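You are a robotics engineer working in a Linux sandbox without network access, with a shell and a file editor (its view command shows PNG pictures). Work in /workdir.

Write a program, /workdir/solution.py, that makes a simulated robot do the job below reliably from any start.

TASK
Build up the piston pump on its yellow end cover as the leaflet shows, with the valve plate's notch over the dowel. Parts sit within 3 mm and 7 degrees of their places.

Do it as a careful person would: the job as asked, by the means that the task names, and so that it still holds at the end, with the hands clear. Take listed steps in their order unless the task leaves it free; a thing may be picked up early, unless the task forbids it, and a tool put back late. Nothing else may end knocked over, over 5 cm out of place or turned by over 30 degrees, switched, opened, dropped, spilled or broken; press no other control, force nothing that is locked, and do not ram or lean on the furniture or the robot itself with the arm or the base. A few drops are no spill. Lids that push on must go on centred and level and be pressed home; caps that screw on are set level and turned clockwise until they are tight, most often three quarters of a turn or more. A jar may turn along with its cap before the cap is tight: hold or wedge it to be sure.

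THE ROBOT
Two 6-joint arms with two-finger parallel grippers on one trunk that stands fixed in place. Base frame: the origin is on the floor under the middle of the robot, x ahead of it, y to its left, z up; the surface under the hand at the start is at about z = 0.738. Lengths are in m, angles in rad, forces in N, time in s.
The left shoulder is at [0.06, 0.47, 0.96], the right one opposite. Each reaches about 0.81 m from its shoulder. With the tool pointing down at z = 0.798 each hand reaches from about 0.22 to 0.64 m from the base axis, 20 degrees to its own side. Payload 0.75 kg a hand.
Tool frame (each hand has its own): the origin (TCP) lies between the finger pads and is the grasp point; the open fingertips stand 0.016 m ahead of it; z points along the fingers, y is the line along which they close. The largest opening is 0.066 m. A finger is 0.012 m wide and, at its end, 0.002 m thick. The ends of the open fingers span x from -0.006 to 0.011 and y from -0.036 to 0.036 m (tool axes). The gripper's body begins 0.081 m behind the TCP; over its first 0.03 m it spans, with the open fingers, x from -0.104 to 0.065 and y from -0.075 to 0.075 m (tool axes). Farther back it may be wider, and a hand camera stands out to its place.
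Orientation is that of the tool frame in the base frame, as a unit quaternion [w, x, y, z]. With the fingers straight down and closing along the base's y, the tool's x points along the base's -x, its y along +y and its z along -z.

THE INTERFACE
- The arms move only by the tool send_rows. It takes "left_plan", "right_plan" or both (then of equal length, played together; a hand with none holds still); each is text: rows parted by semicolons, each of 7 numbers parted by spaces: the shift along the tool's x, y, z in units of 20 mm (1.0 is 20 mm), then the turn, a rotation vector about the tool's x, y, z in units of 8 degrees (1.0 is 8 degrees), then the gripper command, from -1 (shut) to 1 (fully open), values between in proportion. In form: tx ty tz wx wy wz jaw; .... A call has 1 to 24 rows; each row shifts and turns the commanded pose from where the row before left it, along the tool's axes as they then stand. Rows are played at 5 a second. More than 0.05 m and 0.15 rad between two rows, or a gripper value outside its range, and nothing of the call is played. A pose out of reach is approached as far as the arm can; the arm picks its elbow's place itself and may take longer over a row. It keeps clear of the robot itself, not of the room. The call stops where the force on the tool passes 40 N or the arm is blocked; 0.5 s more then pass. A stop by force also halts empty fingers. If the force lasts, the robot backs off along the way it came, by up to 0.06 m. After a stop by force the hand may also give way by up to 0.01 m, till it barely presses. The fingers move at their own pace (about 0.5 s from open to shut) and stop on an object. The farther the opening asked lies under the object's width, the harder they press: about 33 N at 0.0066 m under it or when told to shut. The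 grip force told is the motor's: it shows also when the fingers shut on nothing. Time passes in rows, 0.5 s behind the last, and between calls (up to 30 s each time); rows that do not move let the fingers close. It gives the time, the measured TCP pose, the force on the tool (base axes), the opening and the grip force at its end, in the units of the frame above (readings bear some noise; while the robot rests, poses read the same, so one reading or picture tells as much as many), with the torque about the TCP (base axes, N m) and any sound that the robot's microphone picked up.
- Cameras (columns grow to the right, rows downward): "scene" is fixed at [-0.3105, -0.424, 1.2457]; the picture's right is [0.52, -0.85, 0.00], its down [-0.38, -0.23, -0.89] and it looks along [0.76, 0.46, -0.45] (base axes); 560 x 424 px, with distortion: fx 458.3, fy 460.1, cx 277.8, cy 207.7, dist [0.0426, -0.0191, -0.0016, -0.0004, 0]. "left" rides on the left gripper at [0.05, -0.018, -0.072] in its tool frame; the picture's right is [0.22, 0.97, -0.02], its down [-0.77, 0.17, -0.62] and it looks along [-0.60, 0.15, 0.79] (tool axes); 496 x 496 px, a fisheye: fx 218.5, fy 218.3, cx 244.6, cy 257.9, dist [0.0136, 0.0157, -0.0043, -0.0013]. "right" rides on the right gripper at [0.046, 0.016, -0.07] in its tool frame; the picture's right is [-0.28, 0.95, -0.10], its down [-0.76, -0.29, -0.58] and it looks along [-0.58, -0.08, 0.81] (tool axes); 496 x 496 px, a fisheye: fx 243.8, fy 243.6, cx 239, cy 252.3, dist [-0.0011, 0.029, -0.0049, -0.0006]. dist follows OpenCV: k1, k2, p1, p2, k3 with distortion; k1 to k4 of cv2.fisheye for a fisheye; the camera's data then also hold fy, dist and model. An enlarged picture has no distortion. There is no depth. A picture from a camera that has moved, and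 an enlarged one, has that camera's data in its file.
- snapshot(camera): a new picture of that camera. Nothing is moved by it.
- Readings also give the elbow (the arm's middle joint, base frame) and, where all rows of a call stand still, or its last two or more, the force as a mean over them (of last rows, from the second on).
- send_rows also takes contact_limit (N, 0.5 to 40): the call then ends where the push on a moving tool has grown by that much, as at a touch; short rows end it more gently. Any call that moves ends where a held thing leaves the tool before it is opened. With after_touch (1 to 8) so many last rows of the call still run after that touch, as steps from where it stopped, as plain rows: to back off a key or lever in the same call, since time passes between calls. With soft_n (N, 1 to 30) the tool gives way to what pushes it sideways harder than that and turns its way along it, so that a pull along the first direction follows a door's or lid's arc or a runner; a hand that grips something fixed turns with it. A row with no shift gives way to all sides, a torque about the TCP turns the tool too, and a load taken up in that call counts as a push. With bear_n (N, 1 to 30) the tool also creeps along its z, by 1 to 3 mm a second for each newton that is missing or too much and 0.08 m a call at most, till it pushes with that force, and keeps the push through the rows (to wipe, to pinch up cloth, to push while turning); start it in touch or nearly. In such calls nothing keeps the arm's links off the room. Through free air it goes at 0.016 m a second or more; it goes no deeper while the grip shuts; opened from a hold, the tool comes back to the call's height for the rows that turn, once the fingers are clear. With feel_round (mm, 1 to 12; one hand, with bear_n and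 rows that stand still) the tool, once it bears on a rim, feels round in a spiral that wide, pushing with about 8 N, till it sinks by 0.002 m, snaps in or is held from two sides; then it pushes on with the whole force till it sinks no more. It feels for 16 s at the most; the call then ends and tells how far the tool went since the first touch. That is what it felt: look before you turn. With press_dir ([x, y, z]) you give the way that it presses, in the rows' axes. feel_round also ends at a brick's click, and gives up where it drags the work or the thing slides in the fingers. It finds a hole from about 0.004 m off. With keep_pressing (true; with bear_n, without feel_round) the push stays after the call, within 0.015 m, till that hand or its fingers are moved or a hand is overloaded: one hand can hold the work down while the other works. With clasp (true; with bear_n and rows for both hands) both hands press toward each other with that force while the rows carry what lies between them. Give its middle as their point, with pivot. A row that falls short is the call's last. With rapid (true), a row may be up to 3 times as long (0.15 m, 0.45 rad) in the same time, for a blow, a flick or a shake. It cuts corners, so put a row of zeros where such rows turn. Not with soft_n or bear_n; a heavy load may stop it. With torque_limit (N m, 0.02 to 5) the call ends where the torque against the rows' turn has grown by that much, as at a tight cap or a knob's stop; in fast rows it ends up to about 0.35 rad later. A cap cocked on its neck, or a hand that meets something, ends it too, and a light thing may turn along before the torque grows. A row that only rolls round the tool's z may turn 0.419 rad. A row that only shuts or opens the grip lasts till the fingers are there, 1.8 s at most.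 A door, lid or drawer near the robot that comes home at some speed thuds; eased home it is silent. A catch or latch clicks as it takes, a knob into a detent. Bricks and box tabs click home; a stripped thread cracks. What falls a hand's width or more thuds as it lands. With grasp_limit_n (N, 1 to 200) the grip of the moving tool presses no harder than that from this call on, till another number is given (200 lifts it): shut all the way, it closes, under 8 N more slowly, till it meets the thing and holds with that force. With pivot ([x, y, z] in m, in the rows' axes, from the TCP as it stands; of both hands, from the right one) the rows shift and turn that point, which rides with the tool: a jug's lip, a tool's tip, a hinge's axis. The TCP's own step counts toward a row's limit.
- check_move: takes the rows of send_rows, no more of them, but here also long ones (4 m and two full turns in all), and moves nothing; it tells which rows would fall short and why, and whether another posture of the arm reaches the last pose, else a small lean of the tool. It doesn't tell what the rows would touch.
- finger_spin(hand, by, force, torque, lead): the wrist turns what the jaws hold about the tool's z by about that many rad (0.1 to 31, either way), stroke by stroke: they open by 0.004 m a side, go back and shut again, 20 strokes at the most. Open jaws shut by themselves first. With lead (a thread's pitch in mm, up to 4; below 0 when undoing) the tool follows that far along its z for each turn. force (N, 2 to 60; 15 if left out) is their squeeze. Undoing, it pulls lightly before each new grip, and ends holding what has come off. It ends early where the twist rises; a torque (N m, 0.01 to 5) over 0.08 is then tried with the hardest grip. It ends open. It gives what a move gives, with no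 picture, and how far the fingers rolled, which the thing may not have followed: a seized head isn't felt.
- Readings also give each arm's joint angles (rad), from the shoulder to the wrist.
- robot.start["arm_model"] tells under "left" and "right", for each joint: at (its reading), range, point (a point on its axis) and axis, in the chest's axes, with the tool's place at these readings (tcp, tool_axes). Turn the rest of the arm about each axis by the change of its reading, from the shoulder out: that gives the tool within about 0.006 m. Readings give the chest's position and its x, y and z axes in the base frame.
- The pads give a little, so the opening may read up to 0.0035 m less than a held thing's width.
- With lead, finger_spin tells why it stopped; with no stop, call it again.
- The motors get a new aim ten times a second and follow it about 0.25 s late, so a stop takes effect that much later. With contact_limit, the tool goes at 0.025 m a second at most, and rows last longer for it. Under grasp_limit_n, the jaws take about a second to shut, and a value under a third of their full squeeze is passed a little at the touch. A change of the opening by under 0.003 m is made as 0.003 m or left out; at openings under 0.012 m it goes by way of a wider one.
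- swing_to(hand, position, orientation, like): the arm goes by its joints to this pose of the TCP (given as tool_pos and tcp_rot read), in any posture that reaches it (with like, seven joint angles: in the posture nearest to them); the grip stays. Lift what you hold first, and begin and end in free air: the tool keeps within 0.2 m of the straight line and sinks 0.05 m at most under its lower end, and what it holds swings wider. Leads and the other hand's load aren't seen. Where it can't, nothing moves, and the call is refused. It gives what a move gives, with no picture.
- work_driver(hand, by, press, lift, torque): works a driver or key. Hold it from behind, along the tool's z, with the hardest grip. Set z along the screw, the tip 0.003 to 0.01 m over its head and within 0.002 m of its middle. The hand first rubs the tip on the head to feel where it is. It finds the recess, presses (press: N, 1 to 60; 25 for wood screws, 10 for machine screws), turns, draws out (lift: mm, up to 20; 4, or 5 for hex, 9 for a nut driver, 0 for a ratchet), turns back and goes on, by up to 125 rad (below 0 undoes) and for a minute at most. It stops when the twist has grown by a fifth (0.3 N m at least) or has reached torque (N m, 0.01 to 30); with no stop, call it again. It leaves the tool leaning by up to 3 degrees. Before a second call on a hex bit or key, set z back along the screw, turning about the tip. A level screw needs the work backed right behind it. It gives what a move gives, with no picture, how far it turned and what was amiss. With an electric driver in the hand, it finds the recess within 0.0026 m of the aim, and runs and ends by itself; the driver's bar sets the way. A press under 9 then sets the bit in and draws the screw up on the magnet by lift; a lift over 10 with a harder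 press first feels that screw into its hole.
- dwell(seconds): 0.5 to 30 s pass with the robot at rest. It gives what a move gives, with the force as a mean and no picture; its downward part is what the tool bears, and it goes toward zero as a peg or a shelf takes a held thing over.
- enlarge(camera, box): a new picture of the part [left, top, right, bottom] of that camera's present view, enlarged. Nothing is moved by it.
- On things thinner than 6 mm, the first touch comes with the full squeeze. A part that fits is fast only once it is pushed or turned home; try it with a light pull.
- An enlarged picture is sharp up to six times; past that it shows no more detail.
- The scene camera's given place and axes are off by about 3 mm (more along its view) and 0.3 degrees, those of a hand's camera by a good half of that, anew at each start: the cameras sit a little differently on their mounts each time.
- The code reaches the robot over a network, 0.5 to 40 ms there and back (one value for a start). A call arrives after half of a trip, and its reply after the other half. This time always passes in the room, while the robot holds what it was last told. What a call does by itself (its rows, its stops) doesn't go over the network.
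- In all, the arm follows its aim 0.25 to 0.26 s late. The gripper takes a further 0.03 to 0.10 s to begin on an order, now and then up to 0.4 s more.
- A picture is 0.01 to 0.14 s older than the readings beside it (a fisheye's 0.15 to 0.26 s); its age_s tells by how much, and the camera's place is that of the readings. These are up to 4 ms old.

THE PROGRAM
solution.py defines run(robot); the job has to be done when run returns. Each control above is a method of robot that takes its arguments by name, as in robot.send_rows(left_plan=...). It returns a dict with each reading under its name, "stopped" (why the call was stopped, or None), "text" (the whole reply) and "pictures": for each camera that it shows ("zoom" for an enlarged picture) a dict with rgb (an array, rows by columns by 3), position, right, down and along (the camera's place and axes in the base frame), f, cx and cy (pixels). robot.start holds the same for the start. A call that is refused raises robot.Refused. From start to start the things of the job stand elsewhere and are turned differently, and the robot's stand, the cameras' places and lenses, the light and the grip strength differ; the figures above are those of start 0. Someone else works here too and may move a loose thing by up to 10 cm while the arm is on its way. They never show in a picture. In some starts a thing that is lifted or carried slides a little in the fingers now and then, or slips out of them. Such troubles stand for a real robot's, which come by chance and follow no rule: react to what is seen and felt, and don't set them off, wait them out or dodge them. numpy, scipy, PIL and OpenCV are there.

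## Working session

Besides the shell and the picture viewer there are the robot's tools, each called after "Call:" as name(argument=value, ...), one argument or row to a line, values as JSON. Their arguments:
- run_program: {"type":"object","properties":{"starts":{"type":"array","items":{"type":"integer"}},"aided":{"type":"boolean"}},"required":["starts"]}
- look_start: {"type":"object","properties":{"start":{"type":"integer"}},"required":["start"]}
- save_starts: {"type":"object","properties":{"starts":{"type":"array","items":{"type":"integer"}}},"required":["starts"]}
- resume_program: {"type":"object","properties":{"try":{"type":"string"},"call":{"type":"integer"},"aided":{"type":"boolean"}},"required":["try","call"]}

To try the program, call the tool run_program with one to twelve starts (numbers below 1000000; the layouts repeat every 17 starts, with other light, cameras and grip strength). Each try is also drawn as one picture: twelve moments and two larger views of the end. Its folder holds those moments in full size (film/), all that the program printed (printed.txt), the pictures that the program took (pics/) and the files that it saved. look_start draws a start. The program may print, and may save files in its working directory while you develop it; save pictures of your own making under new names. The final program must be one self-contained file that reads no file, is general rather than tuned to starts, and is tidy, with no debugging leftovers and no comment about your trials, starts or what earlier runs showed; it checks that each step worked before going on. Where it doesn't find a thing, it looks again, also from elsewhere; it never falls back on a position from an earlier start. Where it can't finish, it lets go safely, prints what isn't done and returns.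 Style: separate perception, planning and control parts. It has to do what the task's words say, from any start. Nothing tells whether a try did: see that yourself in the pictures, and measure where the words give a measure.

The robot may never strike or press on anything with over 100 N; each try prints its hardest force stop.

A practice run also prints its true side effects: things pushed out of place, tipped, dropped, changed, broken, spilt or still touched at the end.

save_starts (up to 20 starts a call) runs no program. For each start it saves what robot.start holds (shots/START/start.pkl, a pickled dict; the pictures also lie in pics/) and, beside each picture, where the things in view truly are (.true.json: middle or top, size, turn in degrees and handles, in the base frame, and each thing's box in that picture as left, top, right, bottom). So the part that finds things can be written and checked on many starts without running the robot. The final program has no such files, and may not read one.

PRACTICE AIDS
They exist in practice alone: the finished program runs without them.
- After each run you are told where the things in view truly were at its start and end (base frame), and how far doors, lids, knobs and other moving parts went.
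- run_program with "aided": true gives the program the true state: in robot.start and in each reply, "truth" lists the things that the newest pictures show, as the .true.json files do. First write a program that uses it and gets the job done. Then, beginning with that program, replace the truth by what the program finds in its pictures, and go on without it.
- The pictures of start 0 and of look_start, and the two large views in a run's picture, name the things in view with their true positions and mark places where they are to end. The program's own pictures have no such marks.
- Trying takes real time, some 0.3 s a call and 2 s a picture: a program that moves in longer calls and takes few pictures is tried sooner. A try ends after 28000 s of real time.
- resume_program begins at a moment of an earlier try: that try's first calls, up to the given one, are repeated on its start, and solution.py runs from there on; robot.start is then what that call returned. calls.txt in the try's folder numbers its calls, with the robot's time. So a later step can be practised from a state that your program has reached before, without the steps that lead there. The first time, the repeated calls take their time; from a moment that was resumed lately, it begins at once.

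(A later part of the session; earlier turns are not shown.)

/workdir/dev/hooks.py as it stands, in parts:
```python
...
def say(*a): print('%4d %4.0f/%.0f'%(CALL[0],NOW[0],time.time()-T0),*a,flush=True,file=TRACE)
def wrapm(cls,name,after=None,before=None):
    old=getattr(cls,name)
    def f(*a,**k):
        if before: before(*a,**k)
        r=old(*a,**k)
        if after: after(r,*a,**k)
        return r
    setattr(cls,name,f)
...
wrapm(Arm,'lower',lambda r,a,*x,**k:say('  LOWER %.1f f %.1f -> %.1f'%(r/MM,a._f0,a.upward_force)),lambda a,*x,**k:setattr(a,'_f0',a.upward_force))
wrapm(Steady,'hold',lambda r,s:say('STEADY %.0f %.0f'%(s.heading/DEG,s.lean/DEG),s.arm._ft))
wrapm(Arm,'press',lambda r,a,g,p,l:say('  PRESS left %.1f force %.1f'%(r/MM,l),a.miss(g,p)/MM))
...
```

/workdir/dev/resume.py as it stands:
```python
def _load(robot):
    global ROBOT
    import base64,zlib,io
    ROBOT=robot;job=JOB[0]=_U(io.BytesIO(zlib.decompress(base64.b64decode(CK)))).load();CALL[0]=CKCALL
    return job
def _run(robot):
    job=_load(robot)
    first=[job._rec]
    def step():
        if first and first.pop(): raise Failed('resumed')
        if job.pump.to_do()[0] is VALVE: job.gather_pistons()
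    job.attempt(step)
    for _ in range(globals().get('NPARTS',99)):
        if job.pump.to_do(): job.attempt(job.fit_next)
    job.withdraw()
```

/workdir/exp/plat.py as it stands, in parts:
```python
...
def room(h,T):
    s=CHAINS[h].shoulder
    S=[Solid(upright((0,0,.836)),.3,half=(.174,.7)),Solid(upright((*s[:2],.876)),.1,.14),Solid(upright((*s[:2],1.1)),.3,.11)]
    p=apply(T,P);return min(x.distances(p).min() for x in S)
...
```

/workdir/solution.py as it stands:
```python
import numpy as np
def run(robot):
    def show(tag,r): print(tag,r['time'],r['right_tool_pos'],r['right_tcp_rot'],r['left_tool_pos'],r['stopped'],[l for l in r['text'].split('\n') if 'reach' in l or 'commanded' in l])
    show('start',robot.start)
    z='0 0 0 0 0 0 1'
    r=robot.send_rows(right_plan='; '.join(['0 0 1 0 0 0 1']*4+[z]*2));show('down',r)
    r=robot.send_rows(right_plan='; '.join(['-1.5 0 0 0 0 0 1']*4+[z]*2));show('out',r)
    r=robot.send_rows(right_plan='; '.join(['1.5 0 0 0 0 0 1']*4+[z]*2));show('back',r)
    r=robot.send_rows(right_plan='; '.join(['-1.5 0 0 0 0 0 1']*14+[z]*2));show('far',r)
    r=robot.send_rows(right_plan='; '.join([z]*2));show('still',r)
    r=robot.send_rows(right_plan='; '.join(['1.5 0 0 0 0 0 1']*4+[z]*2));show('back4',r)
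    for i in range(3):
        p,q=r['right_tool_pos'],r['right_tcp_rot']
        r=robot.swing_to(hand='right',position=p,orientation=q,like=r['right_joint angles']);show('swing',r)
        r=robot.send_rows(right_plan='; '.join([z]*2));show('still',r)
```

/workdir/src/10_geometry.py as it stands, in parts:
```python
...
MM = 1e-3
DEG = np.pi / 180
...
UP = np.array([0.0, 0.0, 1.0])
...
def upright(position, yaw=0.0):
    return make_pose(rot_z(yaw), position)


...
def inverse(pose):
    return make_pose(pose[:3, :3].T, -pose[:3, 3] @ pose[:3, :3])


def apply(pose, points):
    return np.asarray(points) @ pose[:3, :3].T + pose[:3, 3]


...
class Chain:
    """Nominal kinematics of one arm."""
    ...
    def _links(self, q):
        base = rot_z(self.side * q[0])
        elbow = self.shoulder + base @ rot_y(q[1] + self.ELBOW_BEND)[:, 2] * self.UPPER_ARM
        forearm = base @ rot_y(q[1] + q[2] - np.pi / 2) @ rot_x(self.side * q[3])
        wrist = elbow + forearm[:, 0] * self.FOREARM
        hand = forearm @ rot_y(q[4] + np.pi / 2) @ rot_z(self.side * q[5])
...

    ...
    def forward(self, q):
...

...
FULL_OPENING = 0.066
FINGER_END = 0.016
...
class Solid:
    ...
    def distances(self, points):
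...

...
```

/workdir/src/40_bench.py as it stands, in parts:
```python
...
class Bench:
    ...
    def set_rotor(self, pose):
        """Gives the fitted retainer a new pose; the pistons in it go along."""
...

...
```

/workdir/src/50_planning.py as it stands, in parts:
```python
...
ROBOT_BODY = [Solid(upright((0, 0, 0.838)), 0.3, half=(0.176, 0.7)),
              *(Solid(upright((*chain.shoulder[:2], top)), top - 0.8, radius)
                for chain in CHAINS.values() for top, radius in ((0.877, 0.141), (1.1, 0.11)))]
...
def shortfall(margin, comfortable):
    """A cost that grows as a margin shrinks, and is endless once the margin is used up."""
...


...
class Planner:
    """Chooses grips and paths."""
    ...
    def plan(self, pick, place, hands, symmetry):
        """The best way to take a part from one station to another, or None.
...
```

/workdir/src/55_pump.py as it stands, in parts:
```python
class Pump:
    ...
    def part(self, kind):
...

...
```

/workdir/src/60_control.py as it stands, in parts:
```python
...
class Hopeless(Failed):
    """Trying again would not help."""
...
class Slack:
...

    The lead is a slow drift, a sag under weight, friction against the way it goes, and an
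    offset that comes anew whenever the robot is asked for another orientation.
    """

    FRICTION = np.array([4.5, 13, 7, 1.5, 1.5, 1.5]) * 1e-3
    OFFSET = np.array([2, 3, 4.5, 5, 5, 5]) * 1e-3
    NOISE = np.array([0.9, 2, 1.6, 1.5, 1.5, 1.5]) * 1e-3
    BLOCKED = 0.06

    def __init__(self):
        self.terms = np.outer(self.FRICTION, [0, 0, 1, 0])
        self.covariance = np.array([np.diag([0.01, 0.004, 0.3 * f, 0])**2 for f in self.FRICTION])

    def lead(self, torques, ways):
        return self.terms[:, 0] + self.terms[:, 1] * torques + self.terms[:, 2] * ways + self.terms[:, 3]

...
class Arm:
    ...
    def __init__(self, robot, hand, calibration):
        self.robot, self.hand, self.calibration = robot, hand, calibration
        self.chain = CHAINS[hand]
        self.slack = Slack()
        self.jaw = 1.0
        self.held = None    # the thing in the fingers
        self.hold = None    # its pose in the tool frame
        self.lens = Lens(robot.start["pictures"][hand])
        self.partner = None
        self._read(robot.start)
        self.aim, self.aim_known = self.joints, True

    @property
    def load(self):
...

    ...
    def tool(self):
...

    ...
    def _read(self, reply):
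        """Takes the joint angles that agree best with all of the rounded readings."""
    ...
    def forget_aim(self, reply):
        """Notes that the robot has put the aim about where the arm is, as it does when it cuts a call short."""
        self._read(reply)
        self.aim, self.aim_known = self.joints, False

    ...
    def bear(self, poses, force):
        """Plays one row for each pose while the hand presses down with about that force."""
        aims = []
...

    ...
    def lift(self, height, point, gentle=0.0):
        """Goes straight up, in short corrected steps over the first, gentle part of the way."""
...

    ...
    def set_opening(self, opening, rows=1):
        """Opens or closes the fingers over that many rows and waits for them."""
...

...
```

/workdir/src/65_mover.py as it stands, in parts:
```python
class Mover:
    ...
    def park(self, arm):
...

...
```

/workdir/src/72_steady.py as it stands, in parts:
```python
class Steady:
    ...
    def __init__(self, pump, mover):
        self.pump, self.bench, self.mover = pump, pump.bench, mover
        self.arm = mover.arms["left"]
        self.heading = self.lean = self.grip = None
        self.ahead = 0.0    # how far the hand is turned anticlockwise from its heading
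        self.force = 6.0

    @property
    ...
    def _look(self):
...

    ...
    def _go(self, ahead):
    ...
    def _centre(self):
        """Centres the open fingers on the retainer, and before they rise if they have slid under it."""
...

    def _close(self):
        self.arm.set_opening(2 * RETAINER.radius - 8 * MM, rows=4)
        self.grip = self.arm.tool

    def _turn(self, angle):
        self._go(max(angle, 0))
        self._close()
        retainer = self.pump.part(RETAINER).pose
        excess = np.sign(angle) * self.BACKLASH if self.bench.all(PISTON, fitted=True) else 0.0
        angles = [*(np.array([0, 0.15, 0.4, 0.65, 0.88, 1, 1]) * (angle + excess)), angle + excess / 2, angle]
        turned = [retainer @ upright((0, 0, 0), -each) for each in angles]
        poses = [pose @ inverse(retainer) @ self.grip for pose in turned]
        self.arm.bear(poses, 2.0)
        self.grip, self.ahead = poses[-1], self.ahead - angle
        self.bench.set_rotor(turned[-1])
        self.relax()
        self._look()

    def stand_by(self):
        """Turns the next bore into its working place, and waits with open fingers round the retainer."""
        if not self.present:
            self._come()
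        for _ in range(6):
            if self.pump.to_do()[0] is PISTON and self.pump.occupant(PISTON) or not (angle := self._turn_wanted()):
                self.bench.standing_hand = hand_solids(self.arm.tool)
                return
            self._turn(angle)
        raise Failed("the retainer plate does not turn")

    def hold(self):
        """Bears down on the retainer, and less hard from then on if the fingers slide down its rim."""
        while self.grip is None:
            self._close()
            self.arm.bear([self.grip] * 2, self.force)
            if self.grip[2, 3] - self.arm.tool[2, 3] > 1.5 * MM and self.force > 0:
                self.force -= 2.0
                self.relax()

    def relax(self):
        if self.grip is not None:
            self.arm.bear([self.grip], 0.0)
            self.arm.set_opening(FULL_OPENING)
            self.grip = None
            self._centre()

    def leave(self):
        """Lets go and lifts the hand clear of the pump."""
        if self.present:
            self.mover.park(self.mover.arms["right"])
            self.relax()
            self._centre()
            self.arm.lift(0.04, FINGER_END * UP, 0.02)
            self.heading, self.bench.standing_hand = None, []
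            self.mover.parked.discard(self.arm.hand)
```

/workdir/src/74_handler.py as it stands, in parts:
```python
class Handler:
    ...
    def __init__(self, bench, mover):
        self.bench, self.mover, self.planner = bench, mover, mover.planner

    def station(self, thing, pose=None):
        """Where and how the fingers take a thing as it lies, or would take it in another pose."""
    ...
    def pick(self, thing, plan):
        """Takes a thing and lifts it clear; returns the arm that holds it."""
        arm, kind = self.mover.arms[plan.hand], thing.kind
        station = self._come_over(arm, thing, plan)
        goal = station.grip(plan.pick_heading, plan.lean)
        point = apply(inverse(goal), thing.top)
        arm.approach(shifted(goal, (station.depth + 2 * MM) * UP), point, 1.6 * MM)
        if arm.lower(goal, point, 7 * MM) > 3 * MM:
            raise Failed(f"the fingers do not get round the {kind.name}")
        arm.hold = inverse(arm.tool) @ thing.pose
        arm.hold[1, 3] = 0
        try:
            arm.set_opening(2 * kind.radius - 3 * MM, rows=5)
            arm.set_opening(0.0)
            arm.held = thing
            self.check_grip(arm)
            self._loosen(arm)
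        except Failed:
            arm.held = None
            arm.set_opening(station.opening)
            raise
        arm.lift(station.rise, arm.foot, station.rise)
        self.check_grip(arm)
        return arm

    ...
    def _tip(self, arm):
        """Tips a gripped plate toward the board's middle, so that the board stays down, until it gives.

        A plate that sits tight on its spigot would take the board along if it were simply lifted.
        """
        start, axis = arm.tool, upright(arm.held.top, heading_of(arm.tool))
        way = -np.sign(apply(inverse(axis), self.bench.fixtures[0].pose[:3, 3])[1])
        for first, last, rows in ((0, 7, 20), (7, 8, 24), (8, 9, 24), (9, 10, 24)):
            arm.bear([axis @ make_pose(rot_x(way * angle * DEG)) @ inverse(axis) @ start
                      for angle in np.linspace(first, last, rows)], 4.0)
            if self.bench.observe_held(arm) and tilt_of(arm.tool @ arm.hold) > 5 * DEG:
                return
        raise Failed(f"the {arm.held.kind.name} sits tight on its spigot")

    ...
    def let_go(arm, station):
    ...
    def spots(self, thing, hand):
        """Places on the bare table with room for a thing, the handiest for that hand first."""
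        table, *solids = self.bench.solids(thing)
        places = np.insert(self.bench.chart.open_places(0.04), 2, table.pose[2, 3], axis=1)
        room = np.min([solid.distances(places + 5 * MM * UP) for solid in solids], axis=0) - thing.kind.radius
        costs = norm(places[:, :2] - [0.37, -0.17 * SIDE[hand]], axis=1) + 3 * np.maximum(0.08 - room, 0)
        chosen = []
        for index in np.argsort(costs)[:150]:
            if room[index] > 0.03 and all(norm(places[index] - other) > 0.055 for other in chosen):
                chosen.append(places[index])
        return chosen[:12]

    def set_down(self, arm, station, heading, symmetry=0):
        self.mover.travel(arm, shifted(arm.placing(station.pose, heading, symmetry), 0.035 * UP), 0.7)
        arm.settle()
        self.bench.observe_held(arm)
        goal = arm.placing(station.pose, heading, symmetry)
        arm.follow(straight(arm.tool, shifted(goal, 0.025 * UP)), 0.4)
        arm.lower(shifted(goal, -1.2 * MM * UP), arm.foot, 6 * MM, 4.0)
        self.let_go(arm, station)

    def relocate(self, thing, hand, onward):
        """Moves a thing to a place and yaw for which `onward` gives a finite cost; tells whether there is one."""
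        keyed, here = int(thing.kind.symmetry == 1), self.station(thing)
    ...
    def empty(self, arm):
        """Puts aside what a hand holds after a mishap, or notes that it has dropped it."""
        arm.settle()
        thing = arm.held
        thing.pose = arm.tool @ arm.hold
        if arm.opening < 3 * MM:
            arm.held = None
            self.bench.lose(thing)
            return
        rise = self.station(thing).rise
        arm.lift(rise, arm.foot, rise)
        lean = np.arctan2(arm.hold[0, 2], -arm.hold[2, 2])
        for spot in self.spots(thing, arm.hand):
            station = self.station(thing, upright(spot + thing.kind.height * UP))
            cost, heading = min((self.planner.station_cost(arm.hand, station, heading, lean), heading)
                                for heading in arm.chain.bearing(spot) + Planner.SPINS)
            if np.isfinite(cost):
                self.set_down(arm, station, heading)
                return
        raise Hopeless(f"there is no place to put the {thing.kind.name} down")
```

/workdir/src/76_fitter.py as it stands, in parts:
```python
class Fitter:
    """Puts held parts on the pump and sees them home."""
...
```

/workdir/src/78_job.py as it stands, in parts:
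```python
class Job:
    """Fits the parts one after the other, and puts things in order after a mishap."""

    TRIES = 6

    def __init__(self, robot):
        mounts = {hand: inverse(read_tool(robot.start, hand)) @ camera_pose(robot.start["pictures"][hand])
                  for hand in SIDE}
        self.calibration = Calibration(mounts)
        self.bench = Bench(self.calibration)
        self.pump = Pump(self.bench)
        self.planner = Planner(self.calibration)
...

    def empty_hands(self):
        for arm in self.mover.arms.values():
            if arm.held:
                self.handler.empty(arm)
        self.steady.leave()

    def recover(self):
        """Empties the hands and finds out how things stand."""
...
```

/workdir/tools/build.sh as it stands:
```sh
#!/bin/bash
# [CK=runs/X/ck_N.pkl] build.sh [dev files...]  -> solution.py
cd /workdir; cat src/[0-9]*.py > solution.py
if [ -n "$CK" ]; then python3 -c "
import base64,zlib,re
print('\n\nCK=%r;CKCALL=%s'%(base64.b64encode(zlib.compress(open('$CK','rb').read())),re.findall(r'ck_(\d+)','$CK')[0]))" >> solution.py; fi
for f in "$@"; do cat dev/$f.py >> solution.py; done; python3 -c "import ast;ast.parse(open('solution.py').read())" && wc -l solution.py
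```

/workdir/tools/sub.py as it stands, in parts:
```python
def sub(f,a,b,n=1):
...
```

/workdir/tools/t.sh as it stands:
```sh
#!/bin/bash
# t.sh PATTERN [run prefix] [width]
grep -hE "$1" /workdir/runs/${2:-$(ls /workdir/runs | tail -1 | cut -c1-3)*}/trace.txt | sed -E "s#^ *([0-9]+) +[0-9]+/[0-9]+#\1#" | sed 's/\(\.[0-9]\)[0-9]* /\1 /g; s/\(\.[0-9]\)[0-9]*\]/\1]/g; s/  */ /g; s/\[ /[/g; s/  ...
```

```bash
cd /workdir; cat >> tools/sub.py <<'E'
def cut(f,a,b,new):
    f=f if '/' in f else '/workdir/src/'+f
    s=open(f).read();i=s.index(a);j=s.index(b,i) if b else len(s);open(f,'w').write(s[:i]+new+s[j:])
E
cat > /tmp/ed.py <<'E'
from tools.sub import *
p='72_steady.py'
sub(p,'''        self.heading = self.lean = self.grip = None
''','''        self.heading = self.lean = None
''')
sub(p,'        self.force = 6.0\n','        self.gripping = False\n        self.force = 6.0\n')
cut(p,'    def _close','    def stand_by','''    def _close(self):
        self.gripping = True
        self.arm.set_opening(2 * RETAINER.radius - 8 * MM, rows=4)
        return self.arm.tool

    def _turn(self, angle):
        self._go(max(angle, 0))
        grip, retainer = self._close(), self.pump.part(RETAINER).pose
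        excess = np.sign(angle) * self.BACKLASH if self.bench.all(PISTON, fitted=True) else 0.0
        angles = [*(np.array([0, 0.15, 0.4, 0.65, 0.88, 1, 1]) * (angle + excess)), angle + excess / 2, angle]
        turned = [retainer @ upright((0, 0, 0), -each) for each in angles]
        self.ahead -= angle
        self.arm.bear([pose @ inverse(retainer) @ grip for pose in turned], min(self.force, 2.0))
        self.bench.set_rotor(turned[-1])
        self.relax()
        self._look()

''')
cut(p,'    def hold(self)',None,'''    def hold(self):
        """Bears down on the retainer, and less hard from then on if the fingers slide down its rim."""
        while not self.gripping:
            grip = self._close()
            self.arm.bear([grip] * 2, self.force)
            if grip[2, 3] - self.arm.tool[2, 3] > 1.5 * MM and self.force > 0:
                self.force -= 2.0
                self.relax()

    def relax(self):
        if self.gripping:
            self.arm.bear([self.arm.tool], 0.0)
            self.arm.set_opening(FULL_OPENING)
            self.gripping = False
            self._centre()

    def leave(self):
        """Lets go and lifts the hand clear of the pump."""
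        if self.present:
            self.mover.park(self.mover.arms["right"])
            self.relax()
            self.arm.lift(0.04, FINGER_END * UP, 0.02)
            self.heading, self.bench.standing_hand = None, []
            self.mover.parked.discard(self.arm.hand)
''')
sub('78_job.py','''    def empty_hands(self):
        for arm in self.mover.arms.values():
            if arm.held:
''','''    def empty_hands(self):
        for arm in self.mover.arms.values():
            if arm.held:
                if self.steady.gripping:
                    self.steady.relax()
                    self.steady.hold()
''')
sub('78_job.py','TRIES = 6','TRIES = 8')
p='74_handler.py'
sub(p,'''        for first, last, rows in ((0, 7, 20), (7, 8, 24), (8, 9, 24), (9, 10, 24)):''','''        for first, last, rows, loose in ((0, 7, 20, 5), (7, 8, 24, 5), (8, 9, 24, 5), (9, 10, 24, 4.1)):''')
sub(p,'arm.hold) > 5 * DEG:','arm.hold) > loose * DEG:')
sub(p,'''        self.bench, self.mover, self.planner = bench, mover, mover.planner
''','''        self.bench, self.mover, self.planner = bench, mover, mover.planner
        self.origin = None    # the station and the heading of the latest pick
''')
sub(p,'''        arm.hold[1, 3] = 0
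''','''        arm.hold[1, 3] = 0
        self.origin = station, plan.pick_heading
''')
sub(p,'''        raise Hopeless(f"there is no place to put the {thing.kind.name} down")''','''        self.set_down(arm, *self.origin)''')
sub('dev/hooks.py',"wrapm(Steady,'hold',lambda r,s:say('STEADY %.0f %.0f'%(s.heading/DEG,s.lean/DEG),s.arm._ft))","wrapm(Steady,'hold',lambda r,s:say('STEADY %.0f %.0f F%.0f'%(s.heading/DEG,s.lean/DEG,s.force),s.arm._ft))\nwrapm(Arm,'_restate_aim',lambda r,a:say('RESTATE',a.hand,(a.tool-a._t)[:3,3]/MM),lambda a:setattr(a,'_t',a.tool))")
E
python3 /tmp/ed.py; python3 - <<'E'
import pickle,glob,numpy as np
# size of lead surprises in free moves
for r in sorted(glob.glob('/workdir/runs/049*')):
    L=[e for e in pickle.load(open(r+'/log.pkl','rb'))['log'] if e['t']=='send' and 'ways' in e]
    d=np.array([abs(e['aim']-e['joints']).max() for e in L]);print(r[-3:],np.sort(d)[-6:].round(3),np.percentile(d,[50,95]).round(3))
E
grep -n "def placing" -A8 src/60_control.py >/dev/null; grep -n "def with_yaw" -A5 src/10_geometry.py; cat dev/x_raise.py; cat dev/x_lay.py | head -40
```

```text
136 [0.037 0.04  0.047 0.047 0.048 0.048] [0.017 0.031]
137 [0.045 0.045 0.046 0.046 0.055 0.059] [0.015 0.033]
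143 [0.071 0.071 0.075 0.079 0.109 0.11 ] [0.029 0.051]
144 [0.048 0.048 0.049 0.05  0.052 0.053] [0.027 0.042]
151 [0.079 0.079 0.08  0.089 0.09  0.101] [0.021 0.046]
152 [0.188 0.189 0.192 0.194 0.196 0.198] [0.081 0.134]
105:def with_yaw(pose, yaw):
106-    """The pose, turned about its own z."""
107-    return pose @ upright((0, 0, 0), yaw - yaw_of(pose))
108-
109-
110-def tilt_of(pose):
def _run(robot):
    job=_load(robot);b=job.bench;job.planner.tried_plans=[]
    for k in (PISTON,SHAFT): b.last_seen[k]=np.array([.37,-.17,.8])
    for _ in range(3):
        try:
            job.empty_hands();job.scout.search()
            print('lacks',[k.name for k in job.scout.missing()],'lying',[(t.kind.name,t.top.round(3)) for t in b.things if lies(t.pose)])
            for t in [t for t in b.things if lies(t.pose)]:
                print('raise',job.handler.relocate(t,'right',lambda s:0.),t.top)
            break
        except Failed as e: print('failed',e)
    job.withdraw()
def _run(robot):
    job=Job(robot);b=job.bench;h=job.handler;m=job.mover
    job.attempt(job.scout.survey)
    rng=np.random.default_rng(int(b.calibration.table*1e6))
    for n,t in enumerate([*b.all(PISTON)[:3],b.all(SHAFT)[0]]):
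        try:
            hand=m.nearest_arm(t.top).hand
            sp=h.spots(t,hand);sp=sp[2*n:]+sp[:2*n]
            for spot in sp:
                there=h.station(t,upright(spot+t.kind.height*UP))
                if p:=job.planner.plan(h.station(t),there,SIDE,0): break
            arm=h.pick(t,p)
            if n!=2:
                goal=arm.placing(there.pose,p.place_heading,0)
                m.travel(arm,shifted(goal,(.06 if n in(1,3) else .035)*UP),.7)
                arm.follow(straight(arm.tool,shifted(arm.tool@to_pose([0,0,0,0,(.25 if n==0 else .06),0]),(-.025 if n==0 else 0)*UP)),.5)
            print('drop',t.kind.name,(arm.tool@arm.hold)[:3,3].round(3))
            arm.held=None;b.things.remove(t);arm.set_opening(FULL_OPENING);arm.lift(.04,FINGER_END*UP)
        except Failed as e:
            print('failed',e)
            for a in m.arms.values(): a.held=None;a.set_opening(FULL_OPENING)
            if t in b.things: b.things.remove(t)
    for place in job.scout.both_sides(Scout.FIRST_ROUND,'left'):
        m.look_from(m.nearest_arm(place),place,.3,lean=10*DEG);m.nearest_arm(place).snapshot();LOG[-1]['tag']='round'
    for a in m.arms.values(): m.park(a)
    job._rec=True;_P(open('ck_%d.pkl'%CALL[0],'wb'),1).dump(job)
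    L=[]
    for t in LY[::-1]:
        if all(norm(np.subtract(t['centre'],o['centre']))>.01 for o in L): L.append(t)
    for t in L:
        print(t);c=np.array(t['centre']);arm=m.nearest_arm(c);R=.04 if 'piston' in t['name'] else .08
        for hh,off in((.3,.1),(.17,.04)):
            try:
                m.look_from(arm,c-off*direction(arm.chain.bearing(c)+rng.uniform(-1.5,1.5)),hh,lean=15*DEG)
                arm.zoom(upright(c),R,.008);LOG[-1]['tag']=t
            except Failed as e: print(e)
LY=[]
wrapm(_Robot,'note',lambda r,s,rep:LY.extend(t for t in rep.get('truth',[]) or [] if t.get('tilt',0)>30 and ('pump piston' in t['name'] or 'shaft' in t['name'])))
```

```bash
cd /workdir; python3 - <<'E'
import pickle,glob,numpy as np
np.set_printoptions(precision=0,suppress=True,linewidth=200)
for r in ['136','137','144']:
    L=[e for e in pickle.load(open('/workdir/runs/049_start'+r+'/log.pkl','rb'))['log'] if e['t']=='send' and 'ways' in e and e['hand']=='right']
    d=np.array([e['aim']-e['joints'] for e in L])*1e3
    print(r,*[c.mean(0) for c in np.array_split(d,6)])
E
```

```text
136 [-1.  2. -3. -2. -3. -1.] [-4.  2. -0.  7. -3. -9.] [ -5.   9.  -0.   6.  -1. -11.] [-3.  9. -5. -4. -3. -3.] [-8. 12. -4. -4. -3. -7.] [-7.  7. -3. -2. -2. -9.]
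137 [  1.  -1.  -4. -13.  -0.   9.] [-1. -1.  6.  3. -5. -5.] [-4.  4. -2. -7.  1. -3.] [ -4.   0.  -3. -13.  -1.   3.] [ -3.   0.  -3. -11.   0.   3.] [ -4.  -1.  -4. -13.  -0.   5.]
144 [  1. -20. -10.  26.  -2.  -9.] [  3. -19.  -8.  26.   3.  -7.] [  0. -16.  -4.  27.   6. -10.] [ -0. -16.  -6.  28.   6.  -9.] [  0. -21.  -0.  27.   2.  -7.] [ -0. -20.   3.  31.  -4. -11.]
```

```bash
cd /workdir; cat > /tmp/ed.py <<'E'
from tools.sub import *
sub('60_control.py','self.aim, self.aim_known = self.joints, True','self.aim, self.aim_known = self.joints, False')
sub('60_control.py','''        self._read(robot.start)
        self.aim, self.aim_known = self.joints, False
''','''        self.forget_aim(robot.start)
''')
sub('60_control.py','Notes that the robot has put the aim about where the arm is, as it does when it cuts a call short.','Notes that the aim is about where the arm is, as at the start and after a call that was cut short.')
sub('60_control.py','BLOCKED = 0.06','BLOCKED = 0.07    # a joint that lags by more has met something')
sub('dev/resume.py','''    return job
''','''    for h,a in job.mover.arms.items(): a.partner=job.mover.arms[OTHER[h]];a.__dict__.setdefault('aim_known',False)
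    for k,v in dict(ahead=0.,gripping=False,force=6.).items(): job.steady.__dict__.setdefault(k,v)
    return job
''')
E
python3 /tmp/ed.py; CK=runs/047_start5/ck_241.pkl tools/build.sh hooks resume x_raise
```

```text
2768 solution.py
```

Call:
resume_program(
  try="047_start5",
  call=241,
)

```text
start 5: the program ran to its end; ended at 375 s after 105 calls; force stops 0; side effects: us piston5 is still touched; picture: runs/051_start5/film.png
truly, at the start (base frame, m): valve plate middle [0.325, 0.175, 0.757], turned -170.0 degrees; cylinder barrel middle [0.34, -0.086, 0.757], turned -158.0 degrees; barrel spring middle [0.569, 0.177, 0.741], turned -95.0 degrees; ball guide middle [0.386, 0.387, 0.752], turned -169.0 degrees; retainer plate middle [0.319, 0.264, 0.756], turned 117.0 degrees; drive shaft middle [0.534, -0.327, 0.804], turned -52.0 degrees; thrust plate middle [0.315, 0.351, 0.758], turned -155.0 degrees; pump piston middle [0.401, -0.271, 0.763], turned 53.0 degrees; pump piston middle [0.326, -0.292, 0.763], turned 10.0 degrees; pump piston middle [0.357, -0.329, 0.763], turned 136.0 degrees; pump piston middle [0.414, -0.376, 0.763], turned -3.0 degrees; pump piston middle [0.403, -0.148, 0.763], turned 180.0 degrees; pump piston middle [0.53, -0.243, 0.767], turned -157.0 degrees; pump piston middle [0.68, -0.278, 0.763], turned 122.0 degrees; parts board middle [0.368, 0.266, 0.746], turned -87.0 degrees; pump end cover middle [0.483, -0.006, 0.754], turned -80.0 degrees
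truly, at the end (base frame, m): valve plate middle [0.325, 0.175, 0.757], turned -170.0 degrees; cylinder barrel middle [0.34, -0.086, 0.757], turned -158.0 degrees; barrel spring middle [0.569, 0.177, 0.741], turned -95.0 degrees; ball guide middle [0.386, 0.387, 0.752], turned -169.0 degrees; retainer plate middle [0.319, 0.264, 0.756], turned 117.0 degrees; drive shaft middle [0.568, -0.115, 0.743], turned -86.0 degrees; thrust plate middle [0.315, 0.351, 0.758], turned -155.0 degrees; pump piston middle [0.399, -0.224, 0.742], turned -4.0 degrees; pump piston middle [0.326, -0.292, 0.763], turned 10.0 degrees; pump piston middle [0.357, -0.329, 0.763], turned 136.0 degrees; pump piston middle [0.414, -0.376, 0.763], turned -3.0 degrees; pump piston middle [0.334, -0.179, 0.793], turned -103.0 degrees; pump piston middle [0.528, -0.244, 0.767], turned -130.0 degrees; pump piston middle [0.68, -0.278, 0.763], turned 122.0 degrees; piston block middle [0.504, -0.266, 0.75], turned -88.0 degrees; pump end cover middle [0.483, -0.006, 0.754], turned -80.0 degrees
lacks [] lying [('piston', array([ 0.35, -0.24,  0.74])), ('piston', array([ 0.4 , -0.2 ,  0.74])), ('drive shaft', array([ 0.63, -0.11,  0.74]))]
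failed the arm cannot go there
failed the arm cannot go there
failed the arm cannot go there
d(*a,**k)
  File "solution.py", line 1767, in _drive
    self._send(aims)
    ~~~~~~~~~~^^^^^^
  File "solution.py", line 2677, in f
    r=old(*a,**k)
  File "solution.py", line 1743, in _send
    raise Failed(reply["stopped"] or "the arm cannot go there")
<run_path>.Failed: the arm cannot go there
```

```bash
cd /workdir; tools/t.sh "PICK|TROUBLE|REPLY|RESTATE|SETDOWN|LYING.*True|HELD|LOWER|Error|END" | head -50
```

```text
243 RESTATE right [-1. 0.5 -6.6]
250 LYING piston True [350.7 -242.7 740.8] [0.0 -1. 0.0]
251 LYING piston True [398.7 -198.0 740.8] [0.1 0.9 0.0]
297 LYING drive shaft True [628.1 -112.3 740.8] [1. 0.0 0.]
297 PICK piston [350.7 -242.7 740.8] right lean -70 head 163 -> 172 cost 1.5 real 244 cpu 9
302 LYING piston True [352.9 -243.4 740.8] [0.0 -1. 0.0]
306 LYING piston True [353.0 -243.3 740.8] [0.0 -1. 0.0]
313 LOWER 1.1 f 2.7 -> 11.5
317 SETDOWN right piston [330. -180. 788.2]
322 HELD piston False [0. 0. 0.] [0. 0. 0.] tilt 0.7 M 0.09
323 REPLY ["right hand out of reach, approached as far as the arm can: row 2 (row 2: the arm would meet the robot's body; short by
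323 TROUBLE the arm cannot go there
326 SETDOWN right piston [330. -180. 788.2]
328 RESTATE right [-0.6 -1.5 -2.5]
330 HELD piston False [0. 0. 0.] [0. 0. 0.] tilt 0.1 M 0.11
331 REPLY ["right hand out of reach, approached as far as the arm can: row 2 (row 2: the arm would meet the robot's body; short by
331 TROUBLE the arm cannot go there
334 SETDOWN right piston [330. -180. 788.2]
336 RESTATE right [-0.5 -3.4 -3.6]
338 HELD piston False [0. 0. 0.] [0. 0. 0.] tilt 0.4 M 0.11
339 REPLY ["right hand out of reach, approached as far as the arm can: row 2 (row 2: the arm would meet the robot's body; short by
339 TROUBLE the arm cannot go there
342 SETDOWN right piston [330. -180. 788.2]
344 RESTATE right [-0.9 -2.2 -2.9]
345 HELD piston False [0. 0. 0.] [0. 0. 0.] tilt 0.5 M 0.11
346 REPLY ["right hand out of reach, approached as far as the arm can: row 2 (row 2: the arm would meet the robot's body; short by
346 TROUBLE the arm cannot go there
346 END real 301 cpu 10
```

```bash
cd /workdir; sed -n '/^class Planner/,$p' src/50_planning.py; sed -n '/^class Chain/,/def screws/p' src/10_geometry.py; grep -h "REPLY.*body" runs/*/trace.txt -c | paste -sd+ | bc;  grep -l "REPLY.*body" runs/*/trace.txt
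```

```text
class Planner:
    """Chooses grips and paths."""

    LOWER = np.array([-2.6, -1.7, 0.5, -2.6, 0.25, -2.97])
    UPPER = np.array([2.6, 1.18, 2.95, 2.6, 2.12, 2.97])
    COMFORT = np.array([[0.2, 0.1, 0.8, 0.5, 0.25, 0.12], [0.2, 0.1, 0.3, 0.5, 0.25, 0.12]])
    SPINS = np.arange(5, 360, 10) * DEG
    LEANS = np.array([0, 10, 20, 27, 33, 39, 44, 49, 55]) * DEG
    LIKED_LEAN = 30 * DEG
    RAISING_LEANS = np.array([-46, -52, -58, -64, -70]) * DEG    # of a hand that has stood a lying part up
    LONGEST_SPAN = 0.597
    LIFTING_TORQUE = 10.9    # the most under which a shoulder still rises
    OPEN_HAND = hand_points(FULL_OPENING)

    def __init__(self, calibration):
        self.calibration = calibration
        self.tried_plans = []    # for the part that is being fitted

    def distrust(self, hand, pick_heading):
        """A cost for grips like those that have been tried in vain more than once."""
        alike = sum(plan.hand == hand and abs(wrap(plan.pick_heading - pick_heading)) < 25 * DEG
                    for plan in self.tried_plans)
        return max(alike - 1, 0)

    def strain(self, hand, tool):
        """A cost for nearing the joints' limits or the robot's own body."""
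        joints = self.calibration.joints(hand, tool)
        cost = shortfall([joints - self.LOWER, self.UPPER - joints], self.COMFORT)
        if np.isfinite(cost) and tool[0, 3] < 0.4:
            points = apply(CHAINS[hand].forward(joints), self.OPEN_HAND)
            cost += shortfall(min(part.distances(points).min() for part in ROBOT_BODY) - 8 * MM, 0.015)
        return cost

    def overload(self, hand, tool, load):
        """By how much torque the shoulder would be too weak to lift that load."""
        torques = CHAINS[hand].weight_torques(self.calibration.joints(hand, tool, load), load)
        return max(torques[1] - self.LIFTING_TORQUE, 0)

    def station_cost(self, hand, station, heading, lean):
        tool = station.grip(heading, lean)
        cost = self.strain(hand, shifted(tool, station.rise * UP))
        if np.isfinite(cost):
            cost += self.strain(hand, tool) + 1.5 * self.overload(hand, tool, station.load)
        if np.isfinite(cost):
            cost += 3 * shortfall(clearance(tool, station.points, station.solids) + 1.5 * MM, 9 * MM)
        return cost

    def can_reach(self, hand, station):
        """Whether that hand has an easy grip at a station."""
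        bearing = CHAINS[hand].bearing(station.top)
        return any(self.station_cost(hand, station, bearing + spin, lean) < 2
                   for lean, spin in itertools.product(self.LEANS[3:7], self.SPINS))

    def plan(self, pick, place, hands, symmetry):
        """The best way to take a part from one station to another, or None.

        With a symmetry, the part has to end with the second station's yaw or one that comes to the same.
        """
        found, turn = [], yaw_of(place.pose) - yaw_of(pick.pose)
        leans, liked = (self.RAISING_LEANS, -58 * DEG) if lies(pick.pose) else (self.LEANS, self.LIKED_LEAN)
        for hand, lean in itertools.product(hands, leans):
            pick_bearing, place_bearing = (CHAINS[hand].bearing(station.top) for station in (pick, place))
            starts = {}
            for end_spin in self.SPINS:
                heading = place_bearing + end_spin
                end_cost = self.station_cost(hand, place, heading, lean)
                if not np.isfinite(end_cost):
                    continue
                spins = self.SPINS if not symmetry else (
                    heading - turn - pick_bearing + np.arange(symmetry) * TURN / symmetry) % TURN
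                for spin in spins:
                    if spin not in starts:
                        starts[spin] = (self.station_cost(hand, pick, pick_bearing + spin, lean)
                                        + self.distrust(hand, pick_bearing + spin))
                    cost = (starts[spin] + end_cost + 0.15 * abs(spin - end_spin)
                            + 0.1 * abs(wrap(end_spin)) + 5 * (lean - liked)**2)
                    if np.isfinite(cost):
                        found.append(Plan(hand, lean, pick_bearing + spin, heading, cost))
        for plan in sorted(found, key=lambda plan: plan.cost)[:60]:
            poses = self.sweep(plan.hand, pick.grip(plan.pick_heading, plan.lean, pick.rise),
                               place.grip(plan.place_heading, plan.lean, place.rise))
            if all(np.isfinite(self.strain(plan.hand, tool)) for tool in poses):
                return plan
        return None

    def drag(self, hand, start, load, points, solids):
        """Poses that slide a load, the way with most room, to where the shoulder can lift it."""
        inward = CHAINS[hand].bearing(start[:3, 3]) + np.pi
        options = []
        for angle in np.arange(-60, 61, 20) * DEG:
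            poses = [start]
            while self.overload(hand, poses[-1], load + 0.02) and len(poses) < 40:
                poses.append(shifted(poses[-1], 4 * MM * direction(inward + angle)))
            room = min(clearance(tool, points, solids) for tool in poses[len(poses) // 4:])
            options.append((min(room, 0.015) - 0.2 * MM * len(poses), poses))
        return max(options, key=lambda option: option[0])[1]

    def steadying_grip(self, hand, station, stroke):
        """The heading and lean of a low grip that can turn a part clockwise by a stroke, ending there."""
        bearing = CHAINS[hand].bearing(station.top)

        def cost(grip):
            heading, lean = grip
            return (sum(self.station_cost(hand, station, heading + back, lean) for back in (0, stroke / 2, stroke))
                    + 2 * (heading - bearing) - 3 * lean)

        best = min(itertools.product(bearing - np.arange(30, 56, 5) * DEG, np.arange(52, 70, 4) * DEG), key=cost)
        return best if np.isfinite(cost(best)) else None

    def viewpoint(self, hand, eye, solids, spin=0.35, lean=35 * DEG):
        """A tool pose that puts the camera at the eye, as near that spin and lean as may be."""
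        offset = self.calibration.mount(hand)[:3, 3]
        bearing = CHAINS[hand].bearing(eye)
        options = itertools.product(np.arange(0, 0.2, 0.02), [spin % TURN, *self.SPINS], [lean, *self.LEANS])
        for back, turn, slant in sorted(options, key=lambda o: 12 * o[0] + abs(o[1] - spin % TURN)
                                        + 2.5 * abs(o[2] - lean)):
            rotation = tool_rotation(bearing + turn, slant)
            tool = make_pose(rotation, eye - back * direction(bearing) - rotation @ offset)
            if self.strain(hand, tool) < 0.6 and clearance(tool, self.OPEN_HAND, solids) > 0.02:
                return tool
        return None

    def within_reach(self, hand, tool):
        """The pose, drawn toward the shoulder as far as the arm's length calls for."""
        bearing, distance, height = CHAINS[hand].wrist(tool)
        excess = distance - np.sqrt(self.LONGEST_SPAN**2 - height**2)
        return shifted(tool, -max(excess, 0) * direction(bearing))

    def within_bend(self, hand, tool):
        """The pose, tipped about the fingers as far as the wrist's limit calls for."""
        for _ in range(4):
            joints = self.calibration.joints(hand, tool)
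            if (excess := joints[4] - self.UPPER[4]) <= 0:
                break
            tipping = to_pose([0, 0, 0, *(-excess * CHAINS[hand].screws(joints)[3:, 4])])
            tool = make_pose((tipping @ tool)[:3, :3], tool[:3, 3])
        return tool

    @staticmethod
    def sweep(hand, start, end):
        """Poses that swing the hand round the shoulder, well clear of it, and keep what it holds upright."""
        chain = CHAINS[hand]
        ends, slants, nearest = [], [], 0.28
        for tool in (start, end):
            wrist = chain.wrist(tool)
            roll = chain.side * chain.solve(tool)[5]
            spin = np.pi - roll + wrap(heading_of(tool) - wrist[0] - np.pi + roll)
            ends.append(np.append(wrist, spin))
            slants.append(make_pose(rot_z(-heading_of(tool)) @ tool[:3, :3]))
            nearest = min(nearest, (tool[:3, 3] - chain.shoulder) @ direction(wrist[0]))
        change, slant = ends[1] - ends[0], to_motion(inverse(slants[0]) @ slants[1])
        length = norm(change * [0.6, 1, 1, 0.25]) + 0.25 * norm(slant)
        poses = []
        for share in np.linspace(0, 1, int(length / 0.02) + 2):
            bearing, distance, height, spin = ends[0] + share * change
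            rotation = rot_z(bearing + spin) @ (slants[0] @ to_pose(share * slant))[:3, :3]
            distance = max(distance, nearest - chain.HAND * rotation[:, 2] @ direction(bearing))
            wrist = chain.shoulder + distance * direction(bearing) + height * UP
            poses.append(make_pose(rotation, wrist + chain.HAND * rotation[:, 2]))
        return poses

    def route(self, hand, start, end, points, solids):
        """Legs from start to end: up, across as low as is safe, and down."""
        best_room, legs = -np.inf, None
        if level_distance(start, end) > 0.06:
            solids = [*solids, *ROBOT_BODY, Solid(upright((self.calibration.table + 0.05) * UP), 0.2, 2.0)]
        for cruise in min(start[2, 3], end[2, 3]) + np.arange(0, 0.3, 0.015):
            first, last = (self.within_reach(hand, shifted(tool, (cruise - tool[2, 3]) * UP))
                           if cruise > tool[2, 3] + 3 * MM else tool for tool in (start, end))
            across = [self.within_bend(hand, tool) for tool in self.sweep(hand, first, last)]
            wanted = min(0.018, 0.005 + 0.002 * len(across))
            room = np.inf
            for tool in across:
                room = min(room, clearance(tool, points, solids))
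                if room <= best_room:
                    break
            if room > best_room:
                best_room = room
                legs = [leg for leg in (straight(start, first), across, straight(last, end)) if leg]
            if room > wanted:
                break
        return legs


def straight(start, end):
    """Poses on the straight way between two poses; none if they are the same."""
    motion = to_motion(inverse(start) @ end)
    if norm(motion) < 1e-9:
        return []
    count = int(max(norm(motion[:3]) / 0.01, norm(motion[3:]) / 0.08)) + 2
    return [start @ to_pose(share * motion) for share in np.linspace(0, 1, count)]
class Chain:
    """Nominal kinematics of one arm."""

    UPPER_ARM = np.hypot(0.3, 0.05955)
    ELBOW_BEND = np.arctan2(0.05955, 0.3)
    FOREARM = 0.3
    HAND = 0.19974
    ELBOW_MASS, WRIST_MASS, HAND_MASS = 0.85, 0.55, 0.6
    LOWER = np.array([-3.02, -1.78, 0.25, -3.02, -1.8, -3.02])
    UPPER = np.array([3.02, 1.205, 3.07, 3.02, 2.16, 3.02])

    def __init__(self, hand):
        self.side = SIDE[hand]
        self.shoulder = np.array([0.06, -self.side * 0.47, 0.96])

    def _links(self, q):
        base = rot_z(self.side * q[0])
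        elbow = self.shoulder + base @ rot_y(q[1] + self.ELBOW_BEND)[:, 2] * self.UPPER_ARM
        forearm = base @ rot_y(q[1] + q[2] - np.pi / 2) @ rot_x(self.side * q[3])
        wrist = elbow + forearm[:, 0] * self.FOREARM
        hand = forearm @ rot_y(q[4] + np.pi / 2) @ rot_z(self.side * q[5])
        return base, elbow, forearm, wrist, make_pose(hand, wrist + hand[:, 2] * self.HAND)

    def _axes(self, base, forearm, tool):
        return np.array([self.side * UP, base[:, 1], base[:, 1],
                         self.side * forearm[:, 0], forearm[:, 1], self.side * tool[:3, 2]])

    def forward(self, q):
        return self._links(q)[-1]

    def screws(self, q):
runs/046_start120/trace.txt
runs/051_start5/trace.txtbash: bc: command not found
```

```bash
cd /workdir; grep -n "ROBOT_BODY =" -A4 src/*.py; grep -n "def hand_points" -A16 src/*.py | cut -d- -f3- ; grep "REPLY" runs/051_start5/trace.txt | cut -c130-; tools/build.sh >/dev/null; python3 - <<'E'
import pickle,glob,numpy as np
from solution import *
np.set_printoptions(precision=0,suppress=True,linewidth=200)
def dist(e):
    c=CHAINS[e['hand']];_,el,_,wr,tool=c._links(e['aim'])
    P=np.linspace(wr,el,6)[:4]
    return np.append(np.min([b.distances(P) for b in ROBOT_BODY],0),min(b.distances(apply(tool,Planner.OPEN_HAND)).min() for b in ROBOT_BODY))*1e3,wr*1e3,el*1e3
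L=[e for e in pickle.load(open('runs/051_start5/log.pkl','rb'))['log'] if e['t']=='send']
for e in L:
    if e['call'] in(320,321,324,325,328): print(e['call'],*dist(e))
for r in sorted(glob.glob('runs/04[689]*')):
    L=[e for e in pickle.load(open(r+'/log.pkl','rb'))['log'] if e['t']=='send']
    D=np.array([dist(e)[0] for e in L]);print(r[-8:],D.min(0),end='; ')
E
```

```text
src/50_planning.py:18:ROBOT_BODY = [Solid(upright((0, 0, 0.838)), 0.3, half=(0.176, 0.7)),
src/50_planning.py-19-              *(Solid(upright((*chain.shoulder[:2], top)), top - 0.8, radius)
src/50_planning.py-20-                for chain in CHAINS.values() for top, radius in ((0.877, 0.141), (1.1, 0.11)))]
src/50_planning.py-21-
src/50_planning.py-22-
src/50_planning.py:23:def hand_points(opening):
    """Points on the surface of the hand, in the tool frame."""
    backs = np.array([0, 2, 4, 7, 10, 14, 18, 24, 30, 38, 46, 56, 66, 76]) * MM
    sections = np.array([finger_section(back, opening, side) for back in backs for side in (-1, 1)])
    between = [share * sections + (1 - share) * sections[:, [1, 0, 3, 2]] for share in (1, 2 / 3)]
    return np.vstack([np.reshape(between, (-1, 3)), GRIPPER_BODY])


def hand_solids(tool):
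    """A hand that stands wide open, as an obstacle for the other."""
    wrist = ((-35, 35), (-40, 40), (-240, -100))
    fingers = [(x, sorted(side * np.array(y)), z) for side in (-1, 1)
               for x, y, z in (((-6, 13), (29, 36), (-5, 16)), ((-30, 24), (29, 56), (-70, -5)))]
    solids = []
    for box in np.array([*GRIPPER_BOXES, wrist, *fingers]) * MM:
        size = box[:, 1] - box[:, 0]
        solids.append(Solid(tool @ upright([*box[:2].mean(1), box[2, 1]]), size[2], half=tuple(size[:2] / 2)))
y; short by 0.004 m and 0.0 rad)"]
y; short by 0.005 m and 0.0 rad)"]
y; short by 0.005 m and 0.0 rad)"]
y; short by 0.004 m and 0.0 rad)"]
320 [154. 180. 144. 113.  58.] [ 127. -150.  992.] [  90. -329. 1230.]
321 [ 61. 116. 171. 153.  26.] [ 130. -145.  899.] [ 105. -258. 1175.]
324 [ 53. 109. 165. 154.  24.] [ 128. -150.  891.] [ 106. -254. 1171.]
325 [ 71. 126. 171. 147.  26.] [ 129. -149.  909.] [ 104. -266. 1184.]
start120 [139. 104.  97.  94.  33.]; start121 [138. 101.  83.  77.  46.]; start122 [112. 107.  98.  97.  32.]; start123 [133.  98.  67.  64.  47.]; start124 [90. 66. 44. 55. 13.]; start125 [121. 106.  85.  79.  26.]; start128 [93. 55. 39. 48. 18.]; start129 [97. 97. 68. 68. 22.]; start130 [86. 74. 48. 52. 23.]; start131 [133. 111.  87.  77.  58.]; start132 [95. 65. 60. 64. 12.]; start133 [94. 60. 40. 51. 18.]; 8_start8 [ 87.  97.  95. 116.  34.]; start136 [129.  91.  63.  62.  20.]; start137 [99. 73. 52. 58. 23.]; start143 [ 94. 105.  82.  76.  22.]; start144 [95. 68. 83. 91. 16.]; start151 [74. 67. 43. 48. 15.]; start152 [142. 105.  96.  90.  56.]; 
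```

```bash
cd /workdir; cat > /tmp/ed.py <<'E'
from tools.sub import *
sub('50_planning.py','''        if np.isfinite(cost) and tool[0, 3] < 0.4:
            points = apply(CHAINS[hand].forward(joints), self.OPEN_HAND)
            cost += shortfall(min(part.distances(points).min() for part in ROBOT_BODY) - 8 * MM, 0.015)
''','''        if np.isfinite(cost) and tool[0, 3] < 0.43:
            points = apply(CHAINS[hand].forward(joints), np.vstack([-Chain.HAND * UP, self.OPEN_HAND]))
            wrist, *others = np.min([part.distances(points) for part in ROBOT_BODY], axis=0)
            cost += shortfall(min(wrist - 0.056, min(others) - 8 * MM), 0.015)
''')
sub('50_planning.py','''            wrist, *others = np.min([part.distances(points) for part in ROBOT_BODY], axis=0)
            cost += shortfall(min(wrist - 0.056, min(others) - 8 * MM), 0.015)
''','''            room = np.min([part.distances(points) for part in ROBOT_BODY], axis=0)
            cost += shortfall(min(room[0] - self.WRIST_RADIUS, room.min()) - 8 * MM, 0.015)
''')
sub('50_planning.py','    LONGEST_SPAN = 0.597\n','    LONGEST_SPAN = 0.597\n    WRIST_RADIUS = 0.048\n')
p='74_handler.py'
sub(p,'''latest pick
''','''latest pick
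        self.bad_spots = []    # where putting something down has failed
''')
sub(p,'0.055 for other in chosen)','0.055 for other in chosen + self.bad_spots)')
sub(p,'''    def set_down(self, arm, station, heading, symmetry=0):
''','''    def set_down(self, arm, station, heading, symmetry=0):
        self.bad_spots.append(station.top - arm.held.kind.height * UP)
''')
sub(p,'''        self.let_go(arm, station)

    def relocate''','''        self.let_go(arm, station)
        self.bad_spots.pop()

    def relocate''')
sub('dev/resume.py','    return job\n','    job.handler.bad_spots=[]\n    return job\n')
E
python3 /tmp/ed.py; CK=runs/047_start5/ck_241.pkl tools/build.sh hooks resume x_raise
```

```text
2774 solution.py
```

Call:
resume_program(
  try="047_start5",
  call=241,
)

```text
start 5: the program ran to its end; ended at 422 s after 125 calls; force stops 0; side effects: none; picture: runs/052_start5/film.png
truly, at the start (base frame, m): valve plate middle [0.325, 0.175, 0.757], turned -170.0 degrees; cylinder barrel middle [0.34, -0.086, 0.757], turned -158.0 degrees; barrel spring middle [0.569, 0.177, 0.741], turned -95.0 degrees; ball guide middle [0.386, 0.387, 0.752], turned -169.0 degrees; retainer plate middle [0.319, 0.264, 0.756], turned 117.0 degrees; drive shaft middle [0.534, -0.327, 0.804], turned -52.0 degrees; thrust plate middle [0.315, 0.351, 0.758], turned -155.0 degrees; pump piston middle [0.401, -0.271, 0.763], turned 53.0 degrees; pump piston middle [0.326, -0.292, 0.763], turned 10.0 degrees; pump piston middle [0.357, -0.329, 0.763], turned 136.0 degrees; pump piston middle [0.414, -0.376, 0.763], turned -3.0 degrees; pump piston middle [0.403, -0.148, 0.763], turned 180.0 degrees; pump piston middle [0.53, -0.243, 0.767], turned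 -157.0 degrees; pump piston middle [0.68, -0.278, 0.763], turned 122.0 degrees; parts board middle [0.368, 0.266, 0.746], turned -87.0 degrees; pump end cover middle [0.483, -0.006, 0.754], turned -80.0 degrees
truly, at the end (base frame, m): valve plate middle [0.325, 0.175, 0.757], turned -170.0 degrees; cylinder barrel middle [0.34, -0.086, 0.757], turned -158.0 degrees; barrel spring middle [0.569, 0.177, 0.741], turned -95.0 degrees; ball guide middle [0.386, 0.387, 0.752], turned -169.0 degrees; retainer plate middle [0.319, 0.264, 0.756], turned 117.0 degrees; drive shaft middle [0.568, -0.115, 0.743], turned -86.0 degrees; thrust plate middle [0.315, 0.351, 0.758], turned -155.0 degrees; pump piston middle [0.377, -0.179, 0.763], turned 82.0 degrees; pump piston middle [0.326, -0.292, 0.763], turned 10.0 degrees; pump piston middle [0.357, -0.329, 0.763], turned 136.0 degrees; pump piston middle [0.414, -0.376, 0.763], turned -3.0 degrees; pump piston middle [0.333, -0.237, 0.763], turned -156.0 degrees; pump piston middle [0.528, -0.244, 0.767], turned -130.0 degrees; pump piston middle [0.68, -0.278, 0.763], turned 122.0 degrees; parts board middle [0.368, 0.266, 0.746], turned -87.0 degrees; piston block middle [0.504, -0.266, 0.75], turned -88.0 degrees
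lacks [] lying [('piston', array([ 0.35, -0.24,  0.74])), ('piston', array([ 0.4 , -0.2 ,  0.74])), ('drive shaft', array([ 0.63, -0.11,  0.74]))]
raise True [ 0.33 -0.24  0.79]
raise True [ 0.37 -0.18  0.79]
raise False [ 0.63 -0.11  0.74]
```

```bash
cd /workdir; tools/t.sh "PICK|TROUBLE|REPLY|RESTATE|SETDOWN|HELD|LOWER|Error|END" | head -50
```

```text
243 RESTATE right [-0.4 -0.4 -6.6]
294 PICK piston [352.0 -242.6 740.8] right lean -70 head 113 -> 115 cost 1.8 real 42 cpu 10
311 LOWER 1.2 f 2.8 -> 15.3
315 SETDOWN right piston [330. -240. 788.2]
320 HELD piston False [0. 0. 0.] [0. 0. 0.] tilt 0.4 M 0.12
327 LOWER 2.7 f 1.7 -> 13.5
329 PICK piston [398.6 -198.0 740.8] right lean -64 head -76 -> -72 cost 1.6 real 85 cpu 11
347 LOWER 1.4 f 2.4 -> 9.8
351 SETDOWN right piston [370. -180. 788.2]
355 HELD piston False [0. 0. 0.] [0. 0. 0.] tilt 0.2 M 0.10
362 LOWER 2.8 f 1.9 -> 9.5
366 END real 134 cpu 14
```

```bash
cd /workdir
tools/build.sh hooks; python3 tools/lint.py 2>&1 | tail -5
```

```text
2741 solution.py
undefined top self
unused ['run']
unknown attrs {'from_matrix', 'as_quat', 'Refused', 'as_matrix', 'from_quat'}
long []
```

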